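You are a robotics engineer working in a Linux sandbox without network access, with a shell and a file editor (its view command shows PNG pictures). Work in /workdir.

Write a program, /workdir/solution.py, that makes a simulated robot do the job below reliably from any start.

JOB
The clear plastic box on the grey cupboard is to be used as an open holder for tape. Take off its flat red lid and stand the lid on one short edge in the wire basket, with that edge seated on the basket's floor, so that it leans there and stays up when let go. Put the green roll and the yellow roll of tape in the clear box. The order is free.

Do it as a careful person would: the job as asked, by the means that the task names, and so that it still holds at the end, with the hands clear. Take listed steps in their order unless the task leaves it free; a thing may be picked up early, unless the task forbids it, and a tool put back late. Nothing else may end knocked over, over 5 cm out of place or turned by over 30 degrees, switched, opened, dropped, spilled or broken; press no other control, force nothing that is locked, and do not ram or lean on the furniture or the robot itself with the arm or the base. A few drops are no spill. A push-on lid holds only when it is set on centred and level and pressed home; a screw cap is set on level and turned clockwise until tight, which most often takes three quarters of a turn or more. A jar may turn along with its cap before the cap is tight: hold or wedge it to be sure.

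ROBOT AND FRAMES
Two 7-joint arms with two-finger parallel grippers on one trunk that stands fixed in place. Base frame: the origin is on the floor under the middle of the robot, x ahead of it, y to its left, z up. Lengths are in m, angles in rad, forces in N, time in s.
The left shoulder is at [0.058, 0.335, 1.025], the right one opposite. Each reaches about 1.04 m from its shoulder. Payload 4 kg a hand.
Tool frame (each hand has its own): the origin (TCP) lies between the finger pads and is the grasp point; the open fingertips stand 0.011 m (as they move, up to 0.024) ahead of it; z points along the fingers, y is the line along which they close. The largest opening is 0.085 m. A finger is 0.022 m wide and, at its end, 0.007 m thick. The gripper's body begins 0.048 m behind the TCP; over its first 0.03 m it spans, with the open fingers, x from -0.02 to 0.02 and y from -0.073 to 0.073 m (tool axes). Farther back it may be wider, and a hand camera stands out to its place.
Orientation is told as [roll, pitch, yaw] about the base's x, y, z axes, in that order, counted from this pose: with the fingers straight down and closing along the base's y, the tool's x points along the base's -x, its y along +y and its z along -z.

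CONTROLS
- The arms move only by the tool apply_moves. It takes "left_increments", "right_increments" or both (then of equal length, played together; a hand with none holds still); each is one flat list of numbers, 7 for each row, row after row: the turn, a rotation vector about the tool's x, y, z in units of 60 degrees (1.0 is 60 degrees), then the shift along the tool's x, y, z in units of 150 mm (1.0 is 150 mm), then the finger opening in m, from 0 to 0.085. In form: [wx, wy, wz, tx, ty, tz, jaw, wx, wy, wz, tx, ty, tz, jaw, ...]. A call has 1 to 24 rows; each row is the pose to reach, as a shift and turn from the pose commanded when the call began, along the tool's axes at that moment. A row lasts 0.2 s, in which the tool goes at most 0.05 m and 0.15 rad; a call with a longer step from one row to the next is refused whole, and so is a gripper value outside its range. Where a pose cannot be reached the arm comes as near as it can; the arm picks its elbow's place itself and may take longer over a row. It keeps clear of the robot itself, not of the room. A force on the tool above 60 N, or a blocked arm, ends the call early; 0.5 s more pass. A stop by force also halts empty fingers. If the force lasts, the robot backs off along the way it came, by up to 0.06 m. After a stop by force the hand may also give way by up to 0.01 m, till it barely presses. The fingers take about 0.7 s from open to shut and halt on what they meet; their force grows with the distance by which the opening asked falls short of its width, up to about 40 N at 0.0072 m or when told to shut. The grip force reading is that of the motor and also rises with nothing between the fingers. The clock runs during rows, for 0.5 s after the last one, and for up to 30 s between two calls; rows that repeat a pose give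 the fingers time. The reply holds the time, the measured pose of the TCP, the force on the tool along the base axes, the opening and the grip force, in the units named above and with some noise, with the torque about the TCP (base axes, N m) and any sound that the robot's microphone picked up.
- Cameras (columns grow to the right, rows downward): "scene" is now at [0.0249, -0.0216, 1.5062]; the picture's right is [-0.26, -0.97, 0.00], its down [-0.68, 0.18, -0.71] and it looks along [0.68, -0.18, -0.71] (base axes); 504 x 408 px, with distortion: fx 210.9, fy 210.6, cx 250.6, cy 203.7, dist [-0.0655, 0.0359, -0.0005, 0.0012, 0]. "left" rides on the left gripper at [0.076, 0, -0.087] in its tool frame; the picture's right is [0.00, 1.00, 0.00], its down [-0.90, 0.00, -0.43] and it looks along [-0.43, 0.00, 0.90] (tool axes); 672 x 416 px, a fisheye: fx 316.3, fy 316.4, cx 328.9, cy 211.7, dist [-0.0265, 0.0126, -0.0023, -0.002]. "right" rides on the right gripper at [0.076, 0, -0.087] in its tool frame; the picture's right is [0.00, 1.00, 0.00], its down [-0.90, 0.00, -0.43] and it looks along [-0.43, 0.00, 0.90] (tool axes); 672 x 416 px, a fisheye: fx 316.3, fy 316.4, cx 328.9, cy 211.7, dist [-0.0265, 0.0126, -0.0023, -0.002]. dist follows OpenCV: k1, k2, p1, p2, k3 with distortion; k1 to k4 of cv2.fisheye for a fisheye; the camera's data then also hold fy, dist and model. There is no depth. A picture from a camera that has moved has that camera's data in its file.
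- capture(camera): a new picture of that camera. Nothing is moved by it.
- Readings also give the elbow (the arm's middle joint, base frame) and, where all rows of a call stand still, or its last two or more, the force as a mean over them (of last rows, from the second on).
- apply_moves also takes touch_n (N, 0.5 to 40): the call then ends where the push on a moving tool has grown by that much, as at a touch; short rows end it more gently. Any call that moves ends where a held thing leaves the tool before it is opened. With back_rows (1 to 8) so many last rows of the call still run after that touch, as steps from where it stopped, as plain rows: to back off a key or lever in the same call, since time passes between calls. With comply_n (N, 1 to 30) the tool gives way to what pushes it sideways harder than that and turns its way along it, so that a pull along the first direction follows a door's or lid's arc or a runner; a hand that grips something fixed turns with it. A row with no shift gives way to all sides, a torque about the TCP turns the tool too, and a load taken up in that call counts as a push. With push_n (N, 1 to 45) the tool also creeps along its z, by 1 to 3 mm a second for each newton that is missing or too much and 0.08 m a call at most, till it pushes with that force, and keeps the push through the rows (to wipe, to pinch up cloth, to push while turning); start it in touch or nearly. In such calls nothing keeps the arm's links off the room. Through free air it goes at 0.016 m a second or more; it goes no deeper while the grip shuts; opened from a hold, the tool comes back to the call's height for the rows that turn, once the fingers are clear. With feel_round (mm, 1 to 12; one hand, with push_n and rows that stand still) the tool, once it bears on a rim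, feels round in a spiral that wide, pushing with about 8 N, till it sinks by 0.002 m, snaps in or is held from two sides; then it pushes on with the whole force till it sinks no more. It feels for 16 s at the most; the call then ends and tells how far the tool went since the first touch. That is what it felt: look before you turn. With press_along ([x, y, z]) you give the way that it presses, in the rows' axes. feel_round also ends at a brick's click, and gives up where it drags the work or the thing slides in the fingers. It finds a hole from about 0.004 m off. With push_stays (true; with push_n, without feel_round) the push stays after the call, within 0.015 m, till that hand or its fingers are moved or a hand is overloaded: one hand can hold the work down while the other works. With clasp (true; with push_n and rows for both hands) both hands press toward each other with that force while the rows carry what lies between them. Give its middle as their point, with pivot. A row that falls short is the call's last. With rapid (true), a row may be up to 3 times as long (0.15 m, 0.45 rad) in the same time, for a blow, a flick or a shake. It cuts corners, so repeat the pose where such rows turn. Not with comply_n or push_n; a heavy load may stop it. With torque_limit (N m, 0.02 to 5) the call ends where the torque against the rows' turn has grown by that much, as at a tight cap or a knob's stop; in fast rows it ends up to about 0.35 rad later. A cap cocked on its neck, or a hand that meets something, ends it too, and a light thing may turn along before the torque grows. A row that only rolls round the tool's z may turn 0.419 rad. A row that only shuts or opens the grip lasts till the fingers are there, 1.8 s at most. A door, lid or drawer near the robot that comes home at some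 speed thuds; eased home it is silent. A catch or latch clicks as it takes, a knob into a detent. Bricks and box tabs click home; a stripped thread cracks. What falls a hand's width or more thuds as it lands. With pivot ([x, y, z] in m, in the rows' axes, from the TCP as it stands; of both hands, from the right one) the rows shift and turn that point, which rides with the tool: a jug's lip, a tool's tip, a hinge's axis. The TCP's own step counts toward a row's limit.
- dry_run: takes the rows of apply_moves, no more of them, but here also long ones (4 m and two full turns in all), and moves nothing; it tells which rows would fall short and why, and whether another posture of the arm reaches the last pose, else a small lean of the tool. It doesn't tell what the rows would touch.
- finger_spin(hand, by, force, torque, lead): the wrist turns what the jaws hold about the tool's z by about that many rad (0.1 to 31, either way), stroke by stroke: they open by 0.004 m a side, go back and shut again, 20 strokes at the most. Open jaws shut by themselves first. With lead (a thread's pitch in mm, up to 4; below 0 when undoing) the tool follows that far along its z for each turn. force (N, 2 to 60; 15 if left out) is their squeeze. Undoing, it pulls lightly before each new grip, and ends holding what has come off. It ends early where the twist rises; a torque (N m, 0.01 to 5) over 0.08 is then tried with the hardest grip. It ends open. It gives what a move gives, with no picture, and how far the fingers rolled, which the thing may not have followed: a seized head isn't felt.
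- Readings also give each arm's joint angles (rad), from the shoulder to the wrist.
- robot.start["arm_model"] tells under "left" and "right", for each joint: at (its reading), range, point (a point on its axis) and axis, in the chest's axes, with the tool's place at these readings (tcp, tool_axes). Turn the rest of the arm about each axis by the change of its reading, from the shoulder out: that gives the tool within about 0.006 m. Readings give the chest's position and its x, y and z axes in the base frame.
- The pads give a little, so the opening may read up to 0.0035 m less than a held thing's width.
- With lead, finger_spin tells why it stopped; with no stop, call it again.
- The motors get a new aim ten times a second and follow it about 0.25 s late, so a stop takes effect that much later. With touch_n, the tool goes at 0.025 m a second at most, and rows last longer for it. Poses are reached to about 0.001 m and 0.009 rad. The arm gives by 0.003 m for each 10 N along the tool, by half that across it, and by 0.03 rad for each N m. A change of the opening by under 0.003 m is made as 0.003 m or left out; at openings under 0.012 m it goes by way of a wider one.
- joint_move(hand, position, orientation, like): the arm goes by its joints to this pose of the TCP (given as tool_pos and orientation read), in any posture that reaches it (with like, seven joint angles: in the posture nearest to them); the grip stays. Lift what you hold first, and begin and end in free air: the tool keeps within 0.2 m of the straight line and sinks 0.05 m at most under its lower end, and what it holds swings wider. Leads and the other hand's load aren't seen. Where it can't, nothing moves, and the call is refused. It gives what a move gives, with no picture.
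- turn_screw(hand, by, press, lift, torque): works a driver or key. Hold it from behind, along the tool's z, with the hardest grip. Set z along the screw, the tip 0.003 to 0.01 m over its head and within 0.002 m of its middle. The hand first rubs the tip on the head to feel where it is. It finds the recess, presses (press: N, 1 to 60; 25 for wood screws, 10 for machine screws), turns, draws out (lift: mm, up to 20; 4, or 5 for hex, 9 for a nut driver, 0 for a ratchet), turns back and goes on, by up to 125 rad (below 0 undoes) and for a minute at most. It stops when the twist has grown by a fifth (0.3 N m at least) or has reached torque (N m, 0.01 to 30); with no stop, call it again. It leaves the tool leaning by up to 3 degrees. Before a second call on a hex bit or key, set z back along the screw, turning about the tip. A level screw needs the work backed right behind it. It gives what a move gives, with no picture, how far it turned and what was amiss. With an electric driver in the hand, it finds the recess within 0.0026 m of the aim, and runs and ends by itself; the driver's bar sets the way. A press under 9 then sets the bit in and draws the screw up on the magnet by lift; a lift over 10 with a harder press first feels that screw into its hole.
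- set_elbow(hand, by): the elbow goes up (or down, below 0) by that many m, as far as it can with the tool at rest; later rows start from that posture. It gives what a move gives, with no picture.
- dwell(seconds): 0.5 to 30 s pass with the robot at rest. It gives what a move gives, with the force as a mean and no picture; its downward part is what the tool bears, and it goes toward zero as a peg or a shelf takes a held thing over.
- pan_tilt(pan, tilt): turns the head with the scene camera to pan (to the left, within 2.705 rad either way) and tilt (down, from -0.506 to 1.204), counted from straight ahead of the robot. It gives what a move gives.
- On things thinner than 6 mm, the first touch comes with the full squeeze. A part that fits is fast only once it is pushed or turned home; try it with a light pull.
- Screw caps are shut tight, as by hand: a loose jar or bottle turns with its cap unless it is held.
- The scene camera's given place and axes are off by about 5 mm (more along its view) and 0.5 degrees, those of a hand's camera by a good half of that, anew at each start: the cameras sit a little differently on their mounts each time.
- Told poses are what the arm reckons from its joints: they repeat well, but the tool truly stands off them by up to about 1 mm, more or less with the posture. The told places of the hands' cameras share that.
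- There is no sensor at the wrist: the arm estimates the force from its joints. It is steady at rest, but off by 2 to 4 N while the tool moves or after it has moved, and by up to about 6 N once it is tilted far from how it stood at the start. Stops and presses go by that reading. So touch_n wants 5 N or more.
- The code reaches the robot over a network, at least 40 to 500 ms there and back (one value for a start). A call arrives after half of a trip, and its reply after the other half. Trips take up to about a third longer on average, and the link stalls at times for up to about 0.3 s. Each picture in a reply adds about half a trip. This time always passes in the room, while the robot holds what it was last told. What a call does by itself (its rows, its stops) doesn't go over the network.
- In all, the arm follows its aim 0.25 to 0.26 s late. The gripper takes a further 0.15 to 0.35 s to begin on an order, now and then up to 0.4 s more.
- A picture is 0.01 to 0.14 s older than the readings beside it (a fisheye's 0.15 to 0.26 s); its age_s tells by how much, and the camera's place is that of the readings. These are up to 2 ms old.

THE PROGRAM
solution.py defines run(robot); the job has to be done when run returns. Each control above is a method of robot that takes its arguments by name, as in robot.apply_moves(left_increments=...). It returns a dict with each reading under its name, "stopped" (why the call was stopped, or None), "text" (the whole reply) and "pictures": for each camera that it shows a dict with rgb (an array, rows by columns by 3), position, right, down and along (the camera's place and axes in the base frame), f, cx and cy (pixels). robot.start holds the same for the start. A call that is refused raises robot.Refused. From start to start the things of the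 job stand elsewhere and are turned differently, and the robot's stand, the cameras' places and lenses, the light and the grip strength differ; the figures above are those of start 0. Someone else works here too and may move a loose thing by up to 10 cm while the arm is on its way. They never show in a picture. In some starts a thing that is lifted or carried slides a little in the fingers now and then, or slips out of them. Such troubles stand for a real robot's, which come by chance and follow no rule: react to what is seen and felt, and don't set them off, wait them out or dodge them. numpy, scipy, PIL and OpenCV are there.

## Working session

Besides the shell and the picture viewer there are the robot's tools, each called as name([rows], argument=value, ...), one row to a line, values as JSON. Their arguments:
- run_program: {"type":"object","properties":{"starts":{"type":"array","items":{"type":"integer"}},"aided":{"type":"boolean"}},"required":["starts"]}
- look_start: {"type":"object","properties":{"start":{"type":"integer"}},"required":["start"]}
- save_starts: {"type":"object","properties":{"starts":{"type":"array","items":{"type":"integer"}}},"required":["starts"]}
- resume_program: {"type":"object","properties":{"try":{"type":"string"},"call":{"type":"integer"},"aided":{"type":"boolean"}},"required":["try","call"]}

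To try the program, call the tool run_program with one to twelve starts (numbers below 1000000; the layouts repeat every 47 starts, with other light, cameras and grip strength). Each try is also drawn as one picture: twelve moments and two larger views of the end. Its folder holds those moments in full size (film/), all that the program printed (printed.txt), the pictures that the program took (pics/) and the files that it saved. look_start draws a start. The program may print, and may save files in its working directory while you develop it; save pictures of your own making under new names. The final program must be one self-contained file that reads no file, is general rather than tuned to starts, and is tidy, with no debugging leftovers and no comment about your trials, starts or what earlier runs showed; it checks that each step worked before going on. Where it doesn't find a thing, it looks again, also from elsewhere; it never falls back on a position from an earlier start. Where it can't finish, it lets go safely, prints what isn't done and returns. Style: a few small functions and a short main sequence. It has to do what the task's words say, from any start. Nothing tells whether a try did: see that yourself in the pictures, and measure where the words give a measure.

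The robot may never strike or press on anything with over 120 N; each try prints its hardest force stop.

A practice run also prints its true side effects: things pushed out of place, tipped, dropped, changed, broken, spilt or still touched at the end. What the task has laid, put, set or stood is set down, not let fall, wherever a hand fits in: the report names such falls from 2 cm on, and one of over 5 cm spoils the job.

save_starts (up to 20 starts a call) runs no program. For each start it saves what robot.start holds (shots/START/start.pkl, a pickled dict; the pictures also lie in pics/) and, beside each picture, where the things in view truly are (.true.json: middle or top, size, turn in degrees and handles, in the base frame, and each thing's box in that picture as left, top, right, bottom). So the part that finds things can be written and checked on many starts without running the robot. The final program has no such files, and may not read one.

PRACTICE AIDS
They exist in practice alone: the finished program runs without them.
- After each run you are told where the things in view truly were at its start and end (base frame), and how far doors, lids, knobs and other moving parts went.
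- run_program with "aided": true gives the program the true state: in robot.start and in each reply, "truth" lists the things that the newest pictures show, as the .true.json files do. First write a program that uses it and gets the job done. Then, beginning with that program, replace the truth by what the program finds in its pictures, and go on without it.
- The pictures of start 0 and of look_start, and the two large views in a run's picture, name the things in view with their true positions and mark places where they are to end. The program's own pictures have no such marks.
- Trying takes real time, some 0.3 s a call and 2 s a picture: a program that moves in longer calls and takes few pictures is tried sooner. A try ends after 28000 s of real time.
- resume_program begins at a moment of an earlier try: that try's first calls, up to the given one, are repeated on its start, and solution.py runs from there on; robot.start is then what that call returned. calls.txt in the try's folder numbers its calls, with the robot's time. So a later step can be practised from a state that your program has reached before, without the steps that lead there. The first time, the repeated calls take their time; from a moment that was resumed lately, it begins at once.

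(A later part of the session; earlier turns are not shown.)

```bash
cd /workdir && cat src/c_arm.py src/d_robot.py
```

```text
# ---------------------------------------------------------------- what the arms reach and what they would touch

SHOULDER = {"left": np.array([0.06, 0.33, 1.025]), "right": np.array([0.06, -0.33, 1.025])}
SENSE = {"left": np.array([-1, 1, 1, 1, 1, 1, 1]), "right": np.array([1, 1, -1, 1, -1, 1, -1])}
LIMITS = np.array([3.054, 2.199, 3.054, 2.53, 3.054, 2.042, 3.054])
LINKS = (0.4208, 0.3143, 0.3095)
REACH = 0.727
CAMERA = shift(0.076, 0, -0.087) @ turn("yz", -25.57, 90)

# Upright blocks in each thing's frame: middle x and y, half sizes, bottom, top, corner radius, wall thickness.
# What must not be brushed is drawn larger than it is.
BLOCKS = {"room": [(0.1425, 0.0175, 0.4875, 0.2225, -0.8, -0.005, 0, 1),  # cupboard
                   (0, -0.72, 2, 0.5, -0.8, 2, 0, 1),  # wall
                   (0.445, 0.01, 0.185, 0.105, 0, 0.15, 0, 1),  # cleaner
                   (0.255, -0.2, 0.03, 0.025, 0, 0.21, 0, 1),  # its plug
                   (0.275, -0.14, 0.025, 0.06, 0, 0.07, 0, 1)],  # its cord
          "box": [(0, 0, 0.081, 0.045, 0.05, 0.061, 0.028, 0.008), (0, 0, 0.076, 0.04, 0, 0.05, 0.024, 0.003)],
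          "lid": [(0, 0, 0.091, 0.055, -0.023, 0.006, 0.036, 1), (0, 0, 0.091, 0.031, -0.034, 0, 0, 1)],
          "basket": [(0, 0, 0.062, 0.039, 0, 0.033, 0, 1), (0, 0, 0.003, 0.038, 0, 0.061, 0, 1)],
          "green": [(0, 0, 0.031, 0.031, 0, 0.019, 0.031, 1)],
          "yellow": [(0, 0, 0.031, 0.031, 0, 0.019, 0.031, 1)]}


def joint_pair(swing, bend):
    return Rotation.from_euler("ZY", np.column_stack([swing, bend])).as_matrix()


def forward(hand, joints):
    """The tool's poses at these sets of joint angles."""
    q, tools = (joints * SENSE[hand]).T, np.array([pose(SHOULDER[hand])] * len(joints))
    for swing, bend, length in zip([*q[:6:2], q[6] + np.pi], [*q[1::2], 0 * q[6]], [*LINKS, 0]):
        tools[:, :3, :3] = tools[:, :3, :3] @ joint_pair(swing, bend)
        tools = tools @ shift(z=length)
    return tools


def to_wrist(hand, tools):
    return tools[..., :3, 3] - LINKS[2] * tools[..., :3, 2] - SHOULDER[hand]


def inverse(hand, tools, swivel=0.2, flip=1):
    """Joint angles for these poses, with the elbow swung outward by swivel (rad) and the wrist bent either way."""
    def angles(axes, vectors, sign=1):
        x, y, z = np.einsum("nij,ni->jn", axes, vectors)
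        return np.arctan2(sign * y, sign * x), sign * np.arctan2(np.hypot(x, y), z)

    axes, reach, q = np.array([np.eye(3)] * len(tools)), to_wrist(hand, tools), []
    span = norm(reach, axis=1, keepdims=True)
    along = (LINKS[0] ** 2 - LINKS[1] ** 2 + span ** 2) / (2 * span)
    outward = joint_pair(*angles(axes, reach)) @ [-np.cos(swivel), -SENSE[hand][0] * np.sin(swivel), 0]
    elbow = along * reach / span + np.sqrt(np.maximum(LINKS[0] ** 2 - along ** 2, 1e-4)) * outward
    for link, sign in ((elbow, 1), (reach - elbow, 1), (tools[:, :3, 2], flip)):
        q += angles(axes, link, sign)
        axes = axes @ joint_pair(*q[-2:])
    return np.column_stack([*q, angles(axes, -tools[:, :3, 0])[0]]) * SENSE[hand]


def reaches(hand, tools):
    bends = np.abs(inverse(hand, tools)[:, 1::2])
    return (norm(to_wrist(hand, tools), axis=1) < REACH) & (bends < LIMITS[1::2] - 0.1).all(axis=1)


def strain(hand, tools):
    """A cost that grows as poses stretch the arm or bend its joints far."""
    bends = np.abs(inverse(hand, tools)[:, 1::2]) - LIMITS[1::2]
    return 10 * np.maximum(norm(to_wrist(hand, tools), axis=1) - 0.68, 0) + 2 * np.maximum(bends + 0.6, 0).sum(axis=1)


def path(poses, step=0.045, angle=0.14):
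    """Poses along straight lines through the given ones, no farther apart than a row may go."""
    found = []
    for start, end in zip(poses, poses[1:]):
        way = difference(start, end)
        count = int(max(norm(way[:3]) / step, norm(way[3:]) / min(angle, 12 * step))) + 1
        found += [start @ nudge(way * (i + 1) / count) for i in range(count)]
    return np.array(found)


def posture(hand, poses, now):
    """Joint angles for the first pose that leave the joints the most room on the way through the others."""
    tools, rated = path([poses[0], *poses]), []
    for swivel, flip in product((0.2, 0.55, -0.15, 0.9), (1, -1)):
        q = np.unwrap(inverse(hand, tools, swivel, flip), axis=0)
        spare = min((LIMITS - np.abs(q)).min(), 0.45)
        rated.append((0.3 * abs(swivel - 0.2) + 0.04 * np.abs(q[0] - now).max() - spare, q[0]))
    return min(rated, key=lambda pair: pair[0])[1]


def tip(jaw):
    """How far the fingertips stand ahead of the TCP at that opening."""
    return np.sqrt(0.0575 ** 2 - (jaw / 2 - 0.0056) ** 2) - 0.033


def hand_balls(jaw):
    """The hand as balls (x, y, z, radius) in the tool's frame."""
    half, end = jaw / 2, tip(jaw)
    finger = [(0.0075, half + 0.0035, end - 0.0035, 0.0035), (0.005, half + 0.0065, end - 0.02, 0.0065),
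              (0.003, half + 0.011, end - 0.036, 0.011), (0.006, half + 0.018, end - 0.05, 0.014),
              (0.004, half / 2 + 0.036, end - 0.07, 0.014), (0.002, 0.051 + jaw / 10, -0.066 - jaw / 5, 0.012)]
    body = [(0, 0, z, 0.04) for z in (-0.1, -0.13)] + [(0, 0, z, 0.047) for z in (-0.18, -0.22, -0.26, -0.31)]
    body += [(0.08, 0, -0.102, 0.024), (0.058, 0.025, -0.17, 0.027), (0.058, -0.025, -0.17, 0.027),
             (-0.044, 0, -0.115, 0.017)]
    return np.vstack([np.array(finger) * [x, y, 1, 1] for x in (-1, 1) for y in (-1, 1)] + [body])


def placed(balls, where):
    return np.c_[apply(where, balls[:, :3]), balls[:, 3]]


def beyond(*gaps):
    """Signed distance to a block from the signed distances to its faces."""
    return norm(np.maximum(gaps, 0), axis=0) + np.minimum(np.max(gaps, axis=0), 0)


def clearance(tools, balls, scene, *ignored):
    """For each pose, the least distance between balls that ride with it and the things of the scene."""
    least = np.ones(len(tools))
    for name in scene.keys() - ignored:
        x, y, z = (inv(scene[name]) @ tools @ np.c_[balls[:, :3], np.ones(len(balls))].T).transpose(1, 0, 2)[:3]
        for mid_x, mid_y, half_x, half_y, low, high, radius, wall in BLOCKS[name]:
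            side = beyond(np.abs(x - mid_x) - half_x + radius, np.abs(y - mid_y) - half_y + radius) - radius
            gap = beyond(np.maximum(side, -side - wall), np.maximum(low - z, z - high))
            least = np.minimum(least, (gap - balls[:, 3]).min(axis=1))
    return least


def apart(first, second):
    """The least distance between two sets of balls."""
    return (norm(first[:, None, :3] - second[:, :3], axis=-1) - first[:, 3:] - second[:, 3]).min()


def arm_balls(hand, postures, load=NO_BALLS):
    """The forearm, the open hand and its load as balls, at all these sets of joint angles."""
    tools, q, balls = forward(hand, postures), (postures * SENSE[hand]).T, np.vstack([hand_balls(OPEN), load])
    forearms = np.vstack(SHOULDER[hand] + np.linspace(LINKS[0] * joint_pair(*q[:2])[..., 2], to_wrist(hand, tools), 7))
    return np.vstack([*(placed(balls, tool) for tool in tools), np.c_[forearms, np.full(len(forearms), 0.05)]])


def parked(hand, scene):
    """A posture high up and back from the work."""
    bearing = heading(scene["room"][:3, 3] - SHOULDER[hand]) + (35 if hand == "left" else -18)
    return np.array([np.radians(bearing), -0.2, 0, 1.7, 0, 1.35, 0]) * SENSE[hand]


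def routes(start, end):
    """Chains of postures in short steps from one to another: the straight one first, then ever wider detours."""
    for detour in sorted(product((0, 0.3, -0.3), (0, -0.2, -0.45), [0], (0, 0.3, -0.3), [0], [0], [0]), key=norm):
        count = max(int(np.abs(end - start)[:6].max()) + 1, 3 * any(detour))
        share = np.linspace(0, 1, count + 1)[:, None]
        yield start + share * (end - start) + np.sin(np.pi * share) * detour


def lifted(hand, tool, height, balls=hand_balls(OPEN)):
    """The pose raised until the balls are over that height, and drawn back into the arm's reach."""
    tool = shift(z=max(0, height - (apply(tool, balls[:, :3])[:, 2] - balls[:, 3]).min())) @ tool
    reach = to_wrist(hand, tool)
    allowed = np.sqrt(REACH ** 2 - reach[2] ** 2) - 0.001
    return shift(*reach[:2] * min(0, allowed / norm(reach[:2]) - 1)) @ tool


# ---------------------------------------------------------------- the robot

OVER_ALL = TOP + 0.23


class Arms:
    """The robot's controls in terms of poses, with the latest readings."""

    def __init__(self, robot):
        self.robot, self.readings, self.furniture, self.load = robot, robot.start, {}, dict.fromkeys(HANDS, NO_BALLS)
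        self.jaw, self.ordered = dict.fromkeys(HANDS, OPEN), {hand: self.tool(hand) for hand in HANDS}
        self.mount = {hand: mount_error(Picture(robot.start["pictures"][hand]), self.tool(hand)) for hand in HANDS}

    def call(self, control, **arguments):
        try:
            self.readings = getattr(self.robot, control)(**arguments)
        except self.robot.Refused as refusal:
            raise Failed(f"{control} was refused: {refusal}") from None
        if self.readings["stopped"]:
            self.ordered = {hand: self.tool(hand) for hand in HANDS}

    def tool(self, hand):
        axes = Rotation.from_euler("xyz", self.readings[f"{hand}_orientation"]).as_matrix() * [-1, 1, -1]
        return pose(self.readings[f"{hand}_tool_pos"], axes)

    def joints(self, hand):
        return np.array(self.readings[f"{hand}_joint angles"])

    def width(self, hand):
        return self.readings[f"{hand}_grip_width"]

    def force(self, hand):
        return np.array(self.readings[f"{hand}_wrist_force"])

    def balls(self, hand):
        return arm_balls(hand, self.joints(hand)[None], self.load[hand])

    def hold(self, hand, balls, where):
        """Notes that a hand holds a thing of that shape, which is now at that pose."""
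        self.load[hand] = placed(balls, inv(self.tool(hand)) @ where)

    def picture(self, camera, *screens):
        self.call("dwell", seconds=0.5)
        hands = [placed(hand_balls(self.width(hand)), self.tool(hand)) for hand in HANDS]
        picture = Picture(self.robot.capture(camera=camera)["pictures"][camera], np.vstack([*hands, *screens]))
        picture.pose = picture.pose @ self.mount.get(camera, np.eye(4))
        return picture

    def both_pictures(self, *screens):
        return [self.picture(hand, *screens) for hand in HANDS]

    def rows(self, hand, poses):
        steps = [difference(self.ordered[hand], target) for target in poses]
        rows = [[*step[3:] / np.radians(60), *step[:3] / 0.15, self.jaw[hand]] for step in steps]
        return {f"{hand}_increments": np.ravel(rows).tolist()}

    def grip(self, hand, *openings):
        """Drives the fingers to each opening in turn and tells where they halted."""
        self.load[hand] = NO_BALLS
        for self.jaw[hand] in openings:
            self.call("apply_moves", **self.rows(hand, [self.ordered[hand]] * 2))
        return self.width(hand)

    def last_order(self, hand, poses):
        """The pose that the arm keeps aiming at after a call that was to lead it along these poses."""
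        if "on the row's line" in self.readings["text"]:
            line = path(poses, 0.0005)
            return line[norm(difference(self.tool(hand), line) * [1, 1, 1, 0.05, 0.05, 0.05], axis=1).argmin()]
        return self.tool(hand) if self.readings["stopped"] or "out of reach" in self.readings["text"] else poses[-1]

    def can_go(self, hand, target):
        """Whether the arm can follow the straight line to a pose."""
        return "in reach" in self.robot.dry_run(**self.rows(hand, path([self.ordered[hand], target], 0.2, 0.3)))["text"]

    def feel(self, hand, *targets, step=0.025, **limits):
        """Goes through the poses on straight lines and tells whether something stopped the hand."""
        poses = path([self.ordered[hand], *targets], step)
        room = clearance(np.array([self.ordered[hand], *poses]), hand_balls(self.width(hand)), self.furniture)
        require(limits or room.min() > min(room[0], 0) - 0.002, f"the {hand} hand would run into the furniture")
        for part in np.array_split(poses, -(-len(poses) // 22)):
            start = self.ordered[hand]
            self.call("apply_moves", **self.rows(hand, part), **limits)
            self.ordered[hand] = self.last_order(hand, [start, *part])
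            if self.readings["stopped"]:
                return True
        return False

    def move(self, hand, *targets, **options):
        if self.feel(hand, *targets, **options) or not near(self.tool(hand), targets[-1], 0.008, 4):
            raise Failed(f"the {hand} hand did not get there: {self.readings['stopped'] or 'out of reach'}")

    def route(self, hand, scene, end):
        """Postures that lead to a last one, clear of all things and of the other arm."""
        def room(postures):
            balls = arm_balls(hand, postures, self.load[hand])
            return min(clearance(pose()[None], balls, scene)[0], apart(balls, other) / 2, 0.035)

        other, rated = self.balls(OTHER[hand]), []
        at_start, at_end = room(self.joints(hand)[None]), room(end[None])
        for chain in routes(self.joints(hand), end) if at_end > 0.005 else ():
            free = room(np.vstack(np.linspace(chain[:-1], chain[1:], 10)))
            if free > min(at_start, at_end) - 0.003:
                return chain[1:]
            if free > 0.005:
                rated.append((-free, chain[1:]))
        return cheapest(rated, f"the {hand} arm finds no free way")[0]

    def swing(self, hand, scene, target, like):
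        """Moves an arm by its joints to a pose in that posture; on a straight line where the robot refuses that."""
        chain = self.route(hand, scene, like)
        for joints, tool in zip(chain, [*forward(hand, chain)[:-1], target]):
            angles = Rotation.from_matrix(tool[:3, :3] * [-1, 1, -1]).as_euler("xyz").tolist()
            try:
                self.call("joint_move", hand=hand, position=tool[:3, 3].tolist(), orientation=angles, like=joints.tolist())
            except Failed:
                self.move(hand, tool)
            self.ordered[hand] = tool if near(tool, self.tool(hand), 0.003, 1) else self.tool(hand)
            require(not self.readings["stopped"], f"the {hand} arm was stopped")

    def rise(self, hand):
        high = lifted(hand, self.tool(hand), OVER_ALL)
        if not near(high, self.tool(hand), 0.005):
            self.move(hand, high)

    def travel(self, hand, scene, target, *later, jaw=OPEN):
        """Takes an empty hand over all things to a pose, in a posture that also suits the later poses."""
        high = lifted(hand, target, OVER_ALL)
        self.rise(hand)
        self.swing(hand, scene, high, posture(hand, [high, target, *later], self.joints(hand)))
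        if jaw != self.jaw[hand]:
            self.grip(hand, jaw)
        self.move(hand, target)

    def carry(self, hand, scene, target, *later):
        """Takes a held thing to a pose by the lowest free way."""
        balls = np.vstack([hand_balls(0.02), self.load[hand]])
        for height in np.arange(TOP + 0.03, OVER_ALL + 0.01, 0.02):
            way = [lifted(hand, tool, height, balls) for tool in (self.tool(hand), target)]
            if clearance(path(way, 0.02), balls, scene).min() > 0.015:
                break
        self.move(hand, way[0])
        if clearance(path(way, 0.02), balls, self.furniture).min() < 0.002 or not self.can_go(hand, way[1]):
            high = lifted(hand, way[1], OVER_ALL, balls)
            self.move(hand, lifted(hand, way[0], OVER_ALL, balls))
            self.swing(hand, scene, high, posture(hand, [high, target, *later], self.joints(hand)))
        self.move(hand, way[1], target)

    def rest(self, hand, scene):
        joints = parked(hand, scene)
        if np.abs(joints - self.joints(hand)).max() > 0.3:
            self.rise(hand)
            self.swing(hand, scene, forward(hand, joints[None])[0], joints)

    def draw_back(self, hand):
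        """Opens the fingers a little and draws them clear of what lies between them."""
        if self.jaw[hand] < OPEN:
            self.grip(hand, min(max(self.width(hand), 0.015) + 0.015, OPEN))
        if self.tool(hand)[2, 3] < OVER_ALL:
            self.feel(hand, self.tool(hand) @ BACK, step=0.005, touch_n=15)

    def let_go(self, hand, scene):
        """Frees a hand and parks its arm, as far as it can."""
        self.draw_back(hand)
        with suppress(Failed):
            self.rest(hand, scene)
        self.grip(hand, OPEN)

    def set_down(self, hand):
        """Lowers what a hand holds until it rests."""
        if self.jaw[hand] == 0 and self.width(hand) > 0.002:
            self.feel(hand, shift(z=TOP - self.tool(hand)[2, 3]) @ self.tool(hand), step=0.005, touch_n=7)
```

```bash
cd /workdir && cat src/e_look.py src/f_rolls.py
```

```text
# ---------------------------------------------------------------- finding things

# How far a thing's place (m) and turn (rad) may be off a guess.
LEVEL = np.array([0.02, 0.02, 1e-5, 1e-5, 1e-5, 0.2])
IN_HAND = np.array([0.01, 0.01, 0.001, 0.02, 0.02, 0.2])
LOOSE = np.array([0.01, 0.01, 0.01, 0.2, 0.2, 0.2])
ANYHOW = np.array([0.03, 0.03, 0.03, 0.6, 0.6, 0.6])
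SPINS = np.array([turn("z", yaw) for yaw in range(0, 360, 10)])
TUMBLES = np.array([turn("zyx", *angles) for angles in product(range(0, 180, 10), range(-80, 81, 20), range(0, 360, 20))])
CUPBOARD = ((-0.34, -0.2, -0.01), (0.63, 0.22, 0.3))  # where on its top the middle of a thing can be
# The places on the cupboard that the left and the right hand look at, first and when something is not found.
SIGHTS = (((0.07, 0.08, 0), (-0.24, 0.08, 0)), ((0.18, 0.16, 0), (-0.12, -0.06, 0)), ((0.04, -0.05, 0), (-0.3, 0.16, 0)))


def look_at(arms, scene, hand, target, distance, liking=None):
    """Brings a hand's camera to the free viewpoint that is liked best; by default a steep one."""
    bearing, other = heading(target - SHOULDER[hand]), arms.balls(OTHER[hand])
    views = np.array(list(product(range(-100, 101, 10), range(25, 76, 10), (0, 0.05, 0.1, 0.2))))
    tools = np.array([pose(target) @ aim(bearing + yaw, pitch, 90) @ shift(z=-distance - more) @ inv(CAMERA)
                      for yaw, pitch, more in views])
    rating = [liking(tool @ CAMERA) for tool in tools] if liking else -np.abs(views - [0, 65, 0]) @ [0.004, 0.02, 0]
    free = reaches(hand, tools) & (clearance(tools, hand_balls(OPEN), scene) > 0.04)
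    gaps = np.zeros(len(tools))
    for i in np.flatnonzero(free):
        postures = inverse(hand, np.array([tools[i], lifted(hand, tools[i], OVER_ALL)]))
        gaps[i] = min(0.06, apart(arm_balls(hand, postures), other))
    for i in [i for i in np.argsort(4 * views[:, 2] - rating - 15 * gaps) if gaps[i] > 0.025][:25:8]:
        note("VIEW", views[i], rating[i], gaps[i])  #D
        with suppress(Failed):
            return arms.travel(hand, scene, tools[i])
    raise Failed("there is no free viewpoint")


def best_fit(fits, least):
    """Of (pose, match) pairs, the pose that matches best, or None if none matches well enough."""
    found, match = max(fits, key=lambda fit: fit[1], default=(None, 0))
    note("fit", traceback.extract_stack()[-2].name, float(match), found is not None and (found[:3, 3], round(heading(found[:, 0]), 1), found[2, :3].round(2)))  #D
    return found if match > least else None


def spot(pictures, colour, parts, rests, spread, allowed, least=0.6):
    """The pose of a thing of that colour that lies about as in one of the rests, at an allowed place; or None."""
    corners, fits = np.vstack(parts), []
    for picture in pictures:
        for outline, rest in product(picture.outlines(colour), rests):
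            ground = picture.on_level(outline, TOP + apply(rest, corners)[:, 2].mean())
            middle, sides, yaw = cv2.minAreaRect(ground[:, :2].astype(np.float32))
            if 0.6 < max(sides) / np.ptp(corners[:, 0]) < 2 and allowed(np.r_[middle, TOP]):
                guess = flat(middle, yaw + 90 * (sides[1] > sides[0])) @ rest
                fits.append(fit_outline([(picture, outline)], parts, guess, spread))
    return best_fit(fits, least)


def follow(pictures, colour, parts, guess, spread):
    """The pose of a thing of that colour near a guess, or None."""
    views, size = [], np.ptp(np.vstack(parts))
    for picture in pictures:
        to = guess[:3, 3] - picture.pose[:3, 3]
        close = [outline for outline in picture.outlines(colour)
                 if np.median(norm(np.cross(picture.rays(outline), to), axis=1)) < 0.8 * size]
        views += [(picture, outline) for outline in sorted(close, key=area)[-1:]]
    return best_fit([fit_outline(views, parts, guess, spread)], 0.5)


def box_under(lid):
    """The pose of the box that a lid sits on, with its y toward the robot."""
    return flat(lid[:3, 3], heading(lid[:, 0]) + 180 * (lid[:2, 1] @ lid[:2, 3] > 0))


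def find_room(arms):
    """The cupboard's frame, which the closed box marks: from the first pictures or else from a sweep of the head."""
    pictures = map(Picture, arms.robot.start["pictures"].values())
    for pan in (0, 0.8, -0.8, None):
        lid = spot(pictures, "red", LID, [LID_ON_BOX], LEVEL, lambda place: norm(place[:2]) < 1.2, 0.55)
        if lid is not None:
            return box_under(lid)
        require(pan is not None, "the box with the red lid is nowhere to be seen")
        for hand in HANDS:
            arms.rest(hand, {"room": turn("z", np.degrees(pan)) @ shift(0.8)})
        arms.call("pan_tilt", pan=pan, tilt=0.75)
        pictures = [arms.picture("scene")]


def is_closed(scene):
    return "lid" in scene and "box" in scene and any(
        near(scene["lid"] @ half, scene["box"] @ LID_ON_BOX, 0.008, 4) for half in HALVES)


def is_standing(scene):
    if "lid" not in scene or "basket" not in scene:
        return False
    foot = min(apply(inv(scene["basket"]) @ scene["lid"], [[0.085, 0, 0], [-0.085, 0, 0]]), key=lambda end: end[2])
    return abs(scene["lid"][2, 0]) > 0.85 and inside(((-0.057, -0.034, 0), (0.057, 0.034, 0.028)), foot)


def is_stored(scene, colour):
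    return colour in scene and "box" in scene and inside(
        ((-0.07, -0.035, 0), (0.07, 0.035, 0.045)), apply(inv(scene["box"]) @ scene[colour], [0, 0, 0.0095]))


def on_cupboard(room, place):
    return inside(CUPBOARD, apply(inv(room), place)) and not inside(CLEANER, apply(inv(room), place), 0.01)


def find_roll(pictures, room, colour):
    """The pose of a roll that lies level on the cupboard, or else anyhow; or None."""
    allowed, leans = partial(on_cupboard, room), [shift(z=0.03) @ turn("x", angle) for angle in (0, 60, -60)]
    roll = spot(pictures, colour, ROLL, [np.eye(4)], LEVEL, allowed)
    if roll is None:
        roll = spot(pictures, colour, ROLL, leans, ANYHOW, allowed, 0.5)
        roll = roll if roll is None else follow(pictures, colour, ROLL, roll, ANYHOW)
    return roll if roll is None or roll[2, 2] > 0 else roll @ shift(z=0.019) @ FLIP


def find_lid(pictures, room):
    """The lid's pose, however it lies, from its outlines in two pictures; or None."""
    views, across, misfit = [], [], 0
    for picture in pictures:
        outlines = [outline for outline in picture.outlines("red")
                    if any(on_cupboard(room, place) for place in picture.on_level(outline[::10], TOP + 0.04))]
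        if not outlines:
            return None
        views.append((picture, max(outlines, key=area)))
        ray = picture.rays(cv2.minAreaRect(views[-1][1].astype(np.float32))[0])
        across.append(np.eye(3) - np.outer(ray, ray))
    middle = np.linalg.solve(sum(across), sum(part @ picture.pose[:3, 3] for part, picture in zip(across, pictures)))
    guesses = pose(middle) @ TUMBLES @ shift(z=0.01)
    corners, ways = np.array([apply(guess, np.vstack(LID)) for guess in guesses]), SPINS[:18, :2, 0].T
    for picture, outline in views:
        misfit += np.abs(np.ptp(picture.pixels(corners) @ ways, axis=1) - np.ptp(outline @ ways, axis=0)).sum(axis=1)
    ranked = guesses[misfit.argsort()]
    starts = [*ranked[ranked[:, 2, 2] > 0][:4], *ranked[ranked[:, 2, 2] <= 0][:4]]
    return best_fit([fit_outline(views, LID, start, ANYHOW) for start in starts], 0.6)


def spot_all(pictures, scene):
    """The poses of the job's things in the pictures; None for those that are not found."""
    room, lid, box = scene["room"], None, None
    if "box" not in scene or is_closed(scene):
        lid = spot(pictures, "red", LID, [LID_ON_BOX], LEVEL, partial(on_cupboard, room), 0.65)
        box = None if lid is None else box_under(lid)
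    elif is_standing(scene):
        lid = follow(pictures, "red", LID, scene["lid"], LOOSE)
    if "box" not in scene:
        room = box if box is not None and near(box, room, 0.045, 8) else room
    elif box is None:
        lid, box = find_lid(pictures, room) if lid is None else lid, best_fit([fit_rim(pictures, scene["box"])], 0.45)
    basket = best_fit([fit_basket(pictures[0], basket_guess(pictures[0], room))], 1)
    found = dict(room=room, lid=lid, box=box, basket=basket, **{name: find_roll(pictures, room, name) for name in ROLLS})
    for name in scene.keys() if lid is not None else ():
        if norm(lid[:2, 3] - scene[name][:2, 3]) < 0.09 and (found[name] is None or name == "basket"):
            found[name] = scene[name]  # the lid hides it
    return found


def survey(arms, scene):
    """Looks over the cupboard with both hands, from other places too if need be, and brings the scene up to date."""
    missing = set(BLOCKS)
    for sights in SIGHTS:
        for hand, sight in zip(HANDS[::-1], sights[::-1]):
            look_at(arms, scene, hand, apply(scene["room"], sight), 0.38)
        for name, found in spot_all(arms.both_pictures(), scene).items():
            if found is not None and name in missing:
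                scene[name] = found
                missing.remove(name)
        arms.furniture = {"room": scene["room"]}
        note_scene(scene, missing)  #D
        if not missing:
            return
    raise Failed("not found: " + ", ".join(sorted(missing)))

# ---------------------------------------------------------------- the rolls

ROLL_BALLS = np.array([[0.0215 * np.cos(a), 0.0215 * np.sin(a), 0.0095, 0.0095] for a in np.arange(8) * np.pi / 4])
HOVER = shift(z=0.08)


def roll_grips():
    """Grips on a roll, by its wall or across it: the tool's pose, the opening before, the width and a cost."""
    for tilt in range(0, 65, 8):
        lean = np.radians(tilt)
        height = 0.003 + 0.011 * np.sin(lean)
        ahead = (0.011 / np.cos(lean) - 0.011 * np.cos(lean) + (0.019 - height) * np.tan(lean)) / 2
        kinds = [(ahead, side * 0.0213, 0.038, 0.019) for side in (1, -1) if tilt < 35] + [(0.004, 0, OPEN, 0.062)]
        for x, y, opening, width in kinds:
            yield shift(x, y, height) @ aim(0, 90 - tilt) @ shift(z=-tip(width)), opening, width, 2 * lean ** 2


def room_for(hand, tools, jaw, scene, *ignored):
    """The clearance of poses that are approached from above; -1 for those out of reach."""
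    room = np.full(len(tools), -1.0)
    bearing = heading(tools[:, :3, 3].mean(axis=0) - SHOULDER[hand])
    able = (norm(to_wrist(hand, tools), axis=1) < REACH) & (tools[:, :3, 0] @ turn("z", bearing)[:3, 0] > -0.3)
    if able.any():
        able[able] = reaches(hand, tools[able]) & reaches(hand, shift(z=0.06) @ tools[able])
        room[able] = np.minimum(*(clearance(shift(z=z) @ tools[able], hand_balls(jaw), scene, *ignored)
                                  for z in (0, 0.05)))
    return room


def roll_plans(scene, colour, goals, costs):
    """Ways to take a roll to one of the goals: cost, hand, grip, opening, width and the two tool poses."""
    goals, costs = (goals[:, None] @ SPINS).reshape(-1, 4, 4), np.repeat(costs, len(SPINS))
    for hand, (grip, opening, width, cost) in product(HANDS, roll_grips()):
        picks, places = scene[colour] @ SPINS @ grip, goals @ grip
        at_pick = np.minimum(room_for(hand, picks, opening, scene, colour), 0.007)
        if at_pick.max() > 0.002 and len(places):
            at_place = np.minimum(room_for(hand, places, width + 0.01, scene, colour), 0.006)
            pick = (200 * at_pick - norm(to_wrist(hand, picks), axis=1)).argmax()
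            total = np.where(at_place > 0, cost + costs - 200 * (at_place + at_pick[pick]), np.inf)
            if at_place.max() > 0:
                yield total.min(), hand, grip, opening, width, picks[pick], places[total.argmin()]


def plans_to_store(scene, colour):
    """Plans that set a roll, level or leaning, with its lowest edge on the box's floor; the far end is filled first."""
    leans = [turn("xy", across, along) for across, along in product(range(-16, 17, 8), range(-24, 25, 6))]
    goals = np.array([scene["box"] @ shift(x, 0, 0.004 + 0.031 * norm(lean[:2, 2])) @ lean
                      for x in (0.036, -0.036) for lean in leans])
    goals = goals[clearance(goals, ROLL_BALLS, scene, colour, "box", "lid") > -0.003]
    costs = 30 * (goals[:, 2, 3] - TOP) - 10 * apply(inv(scene["box"]), goals[:, :3, 3])[:, 0]
    return roll_plans(scene, colour, goals, costs)


def plans_to_set_aside(scene, colour):
    """Plans that put a roll on a free place of the cupboard where it is out of the way and easy to reach."""
    goals = np.array([scene["room"] @ shift(x, y) for x in np.arange(-0.29, -0.03, 0.04) for y in (-0.14, 0.14, 0.18)])
    goals = goals[[not blocks_hold({**scene, colour: goal}, colour, 0.02) for goal in goals]]
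    free = clearance(goals, ROLL_BALLS, scene, "room")
    costs = norm(goals[:, :3, 3] - scene[colour][:3, 3], axis=1) - 10 * np.minimum(free, 0.08)
    return roll_plans(scene, colour, goals[free > 0.02], costs[free > 0.02])


def pick_roll(arms, scene, colour, hand, opening, width, pick):
    """From above the roll: looks at it once more, goes down and grips it."""
    roll = follow([arms.picture(hand)], colour, ROLL, scene[colour], LEVEL)
    require(roll is not None and near(roll, scene[colour], 0.01), f"the {colour} roll is no longer there")
    pick = shift(*roll[:3, 3] - scene[colour][:3, 3]) @ pick
    arms.grip(hand, opening)
    arms.move(hand, shift(z=0.05) @ pick, pick, step=0.005, touch_n=10)
    require(abs(arms.grip(hand, 0) - width) < 0.006, f"the fingers missed the {colour} roll")
    arms.hold(hand, ROLL_BALLS, scene.pop(colour))


def sight_box(arms, scene, hand):
    """The open box as the hand over it sees it, or else the other hand; None if neither does."""
    box = best_fit([fit_rim([arms.picture(hand)], scene["box"])], 0.3)
    if box is None or not near(box, scene["box"], 0.012, 6):
        look_at(arms, scene, OTHER[hand], scene["box"][:3, 3], 0.35)
        box = best_fit([fit_rim([arms.picture(OTHER[hand])], scene["box"])], 0.3)
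        arms.rest(OTHER[hand], scene)
    return box


def move_roll(arms, scene, colour, plans):
    """Carries out the cheapest plan. If the box has been moved meanwhile, the roll goes back to where it lay."""
    hand, grip, opening, width, pick, place = cheapest(plans, f"the {colour} roll is out of reach")
    note("roll plan", colour, hand, width, pick[2, 2], place[2, 2], (inv(scene["box"]) @ place @ inv(grip))[:3, 2:].T.ravel())  #D
    into_box = is_stored({**scene, colour: place @ inv(grip)}, colour)
    arms.rest(OTHER[hand], scene)
    arms.travel(hand, scene, lifted(hand, HOVER @ pick, 0), pick, HOVER @ pick, HOVER @ place, place)
    pick_roll(arms, scene, colour, hand, opening, width, pick)
    arms.carry(hand, scene, lifted(hand, HOVER @ place, 0), place)
    box = sight_box(arms, scene, hand) if into_box else scene["box"]
    if box is not None and near(box, scene["box"], 0.015, 8):
        note("EV", "b%.0f" % (1e3 * norm(difference(box, scene["box"])[:3])))  #D
        place, scene["box"] = box @ inv(scene["box"]) @ place, box
    else:
        note("EV putback")  #D
        place = pick
        arms.carry(hand, scene, lifted(hand, HOVER @ place, 0), place)
    require(abs(arms.width(hand) - width) < 0.006, f"the {colour} roll slipped")
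    arms.feel(hand, shift(z=0.06) @ place, place, step=0.005, touch_n=8)
    arms.grip(hand, width + 0.003, width + 0.012)
    scene[colour] = arms.tool(hand) @ inv(grip)
    arms.move(hand, shift(z=0.06) @ place, lifted(hand, HOVER @ place, 0), step=0.01)
    arms.rest(hand, scene)
    arms.grip(hand, OPEN)
```

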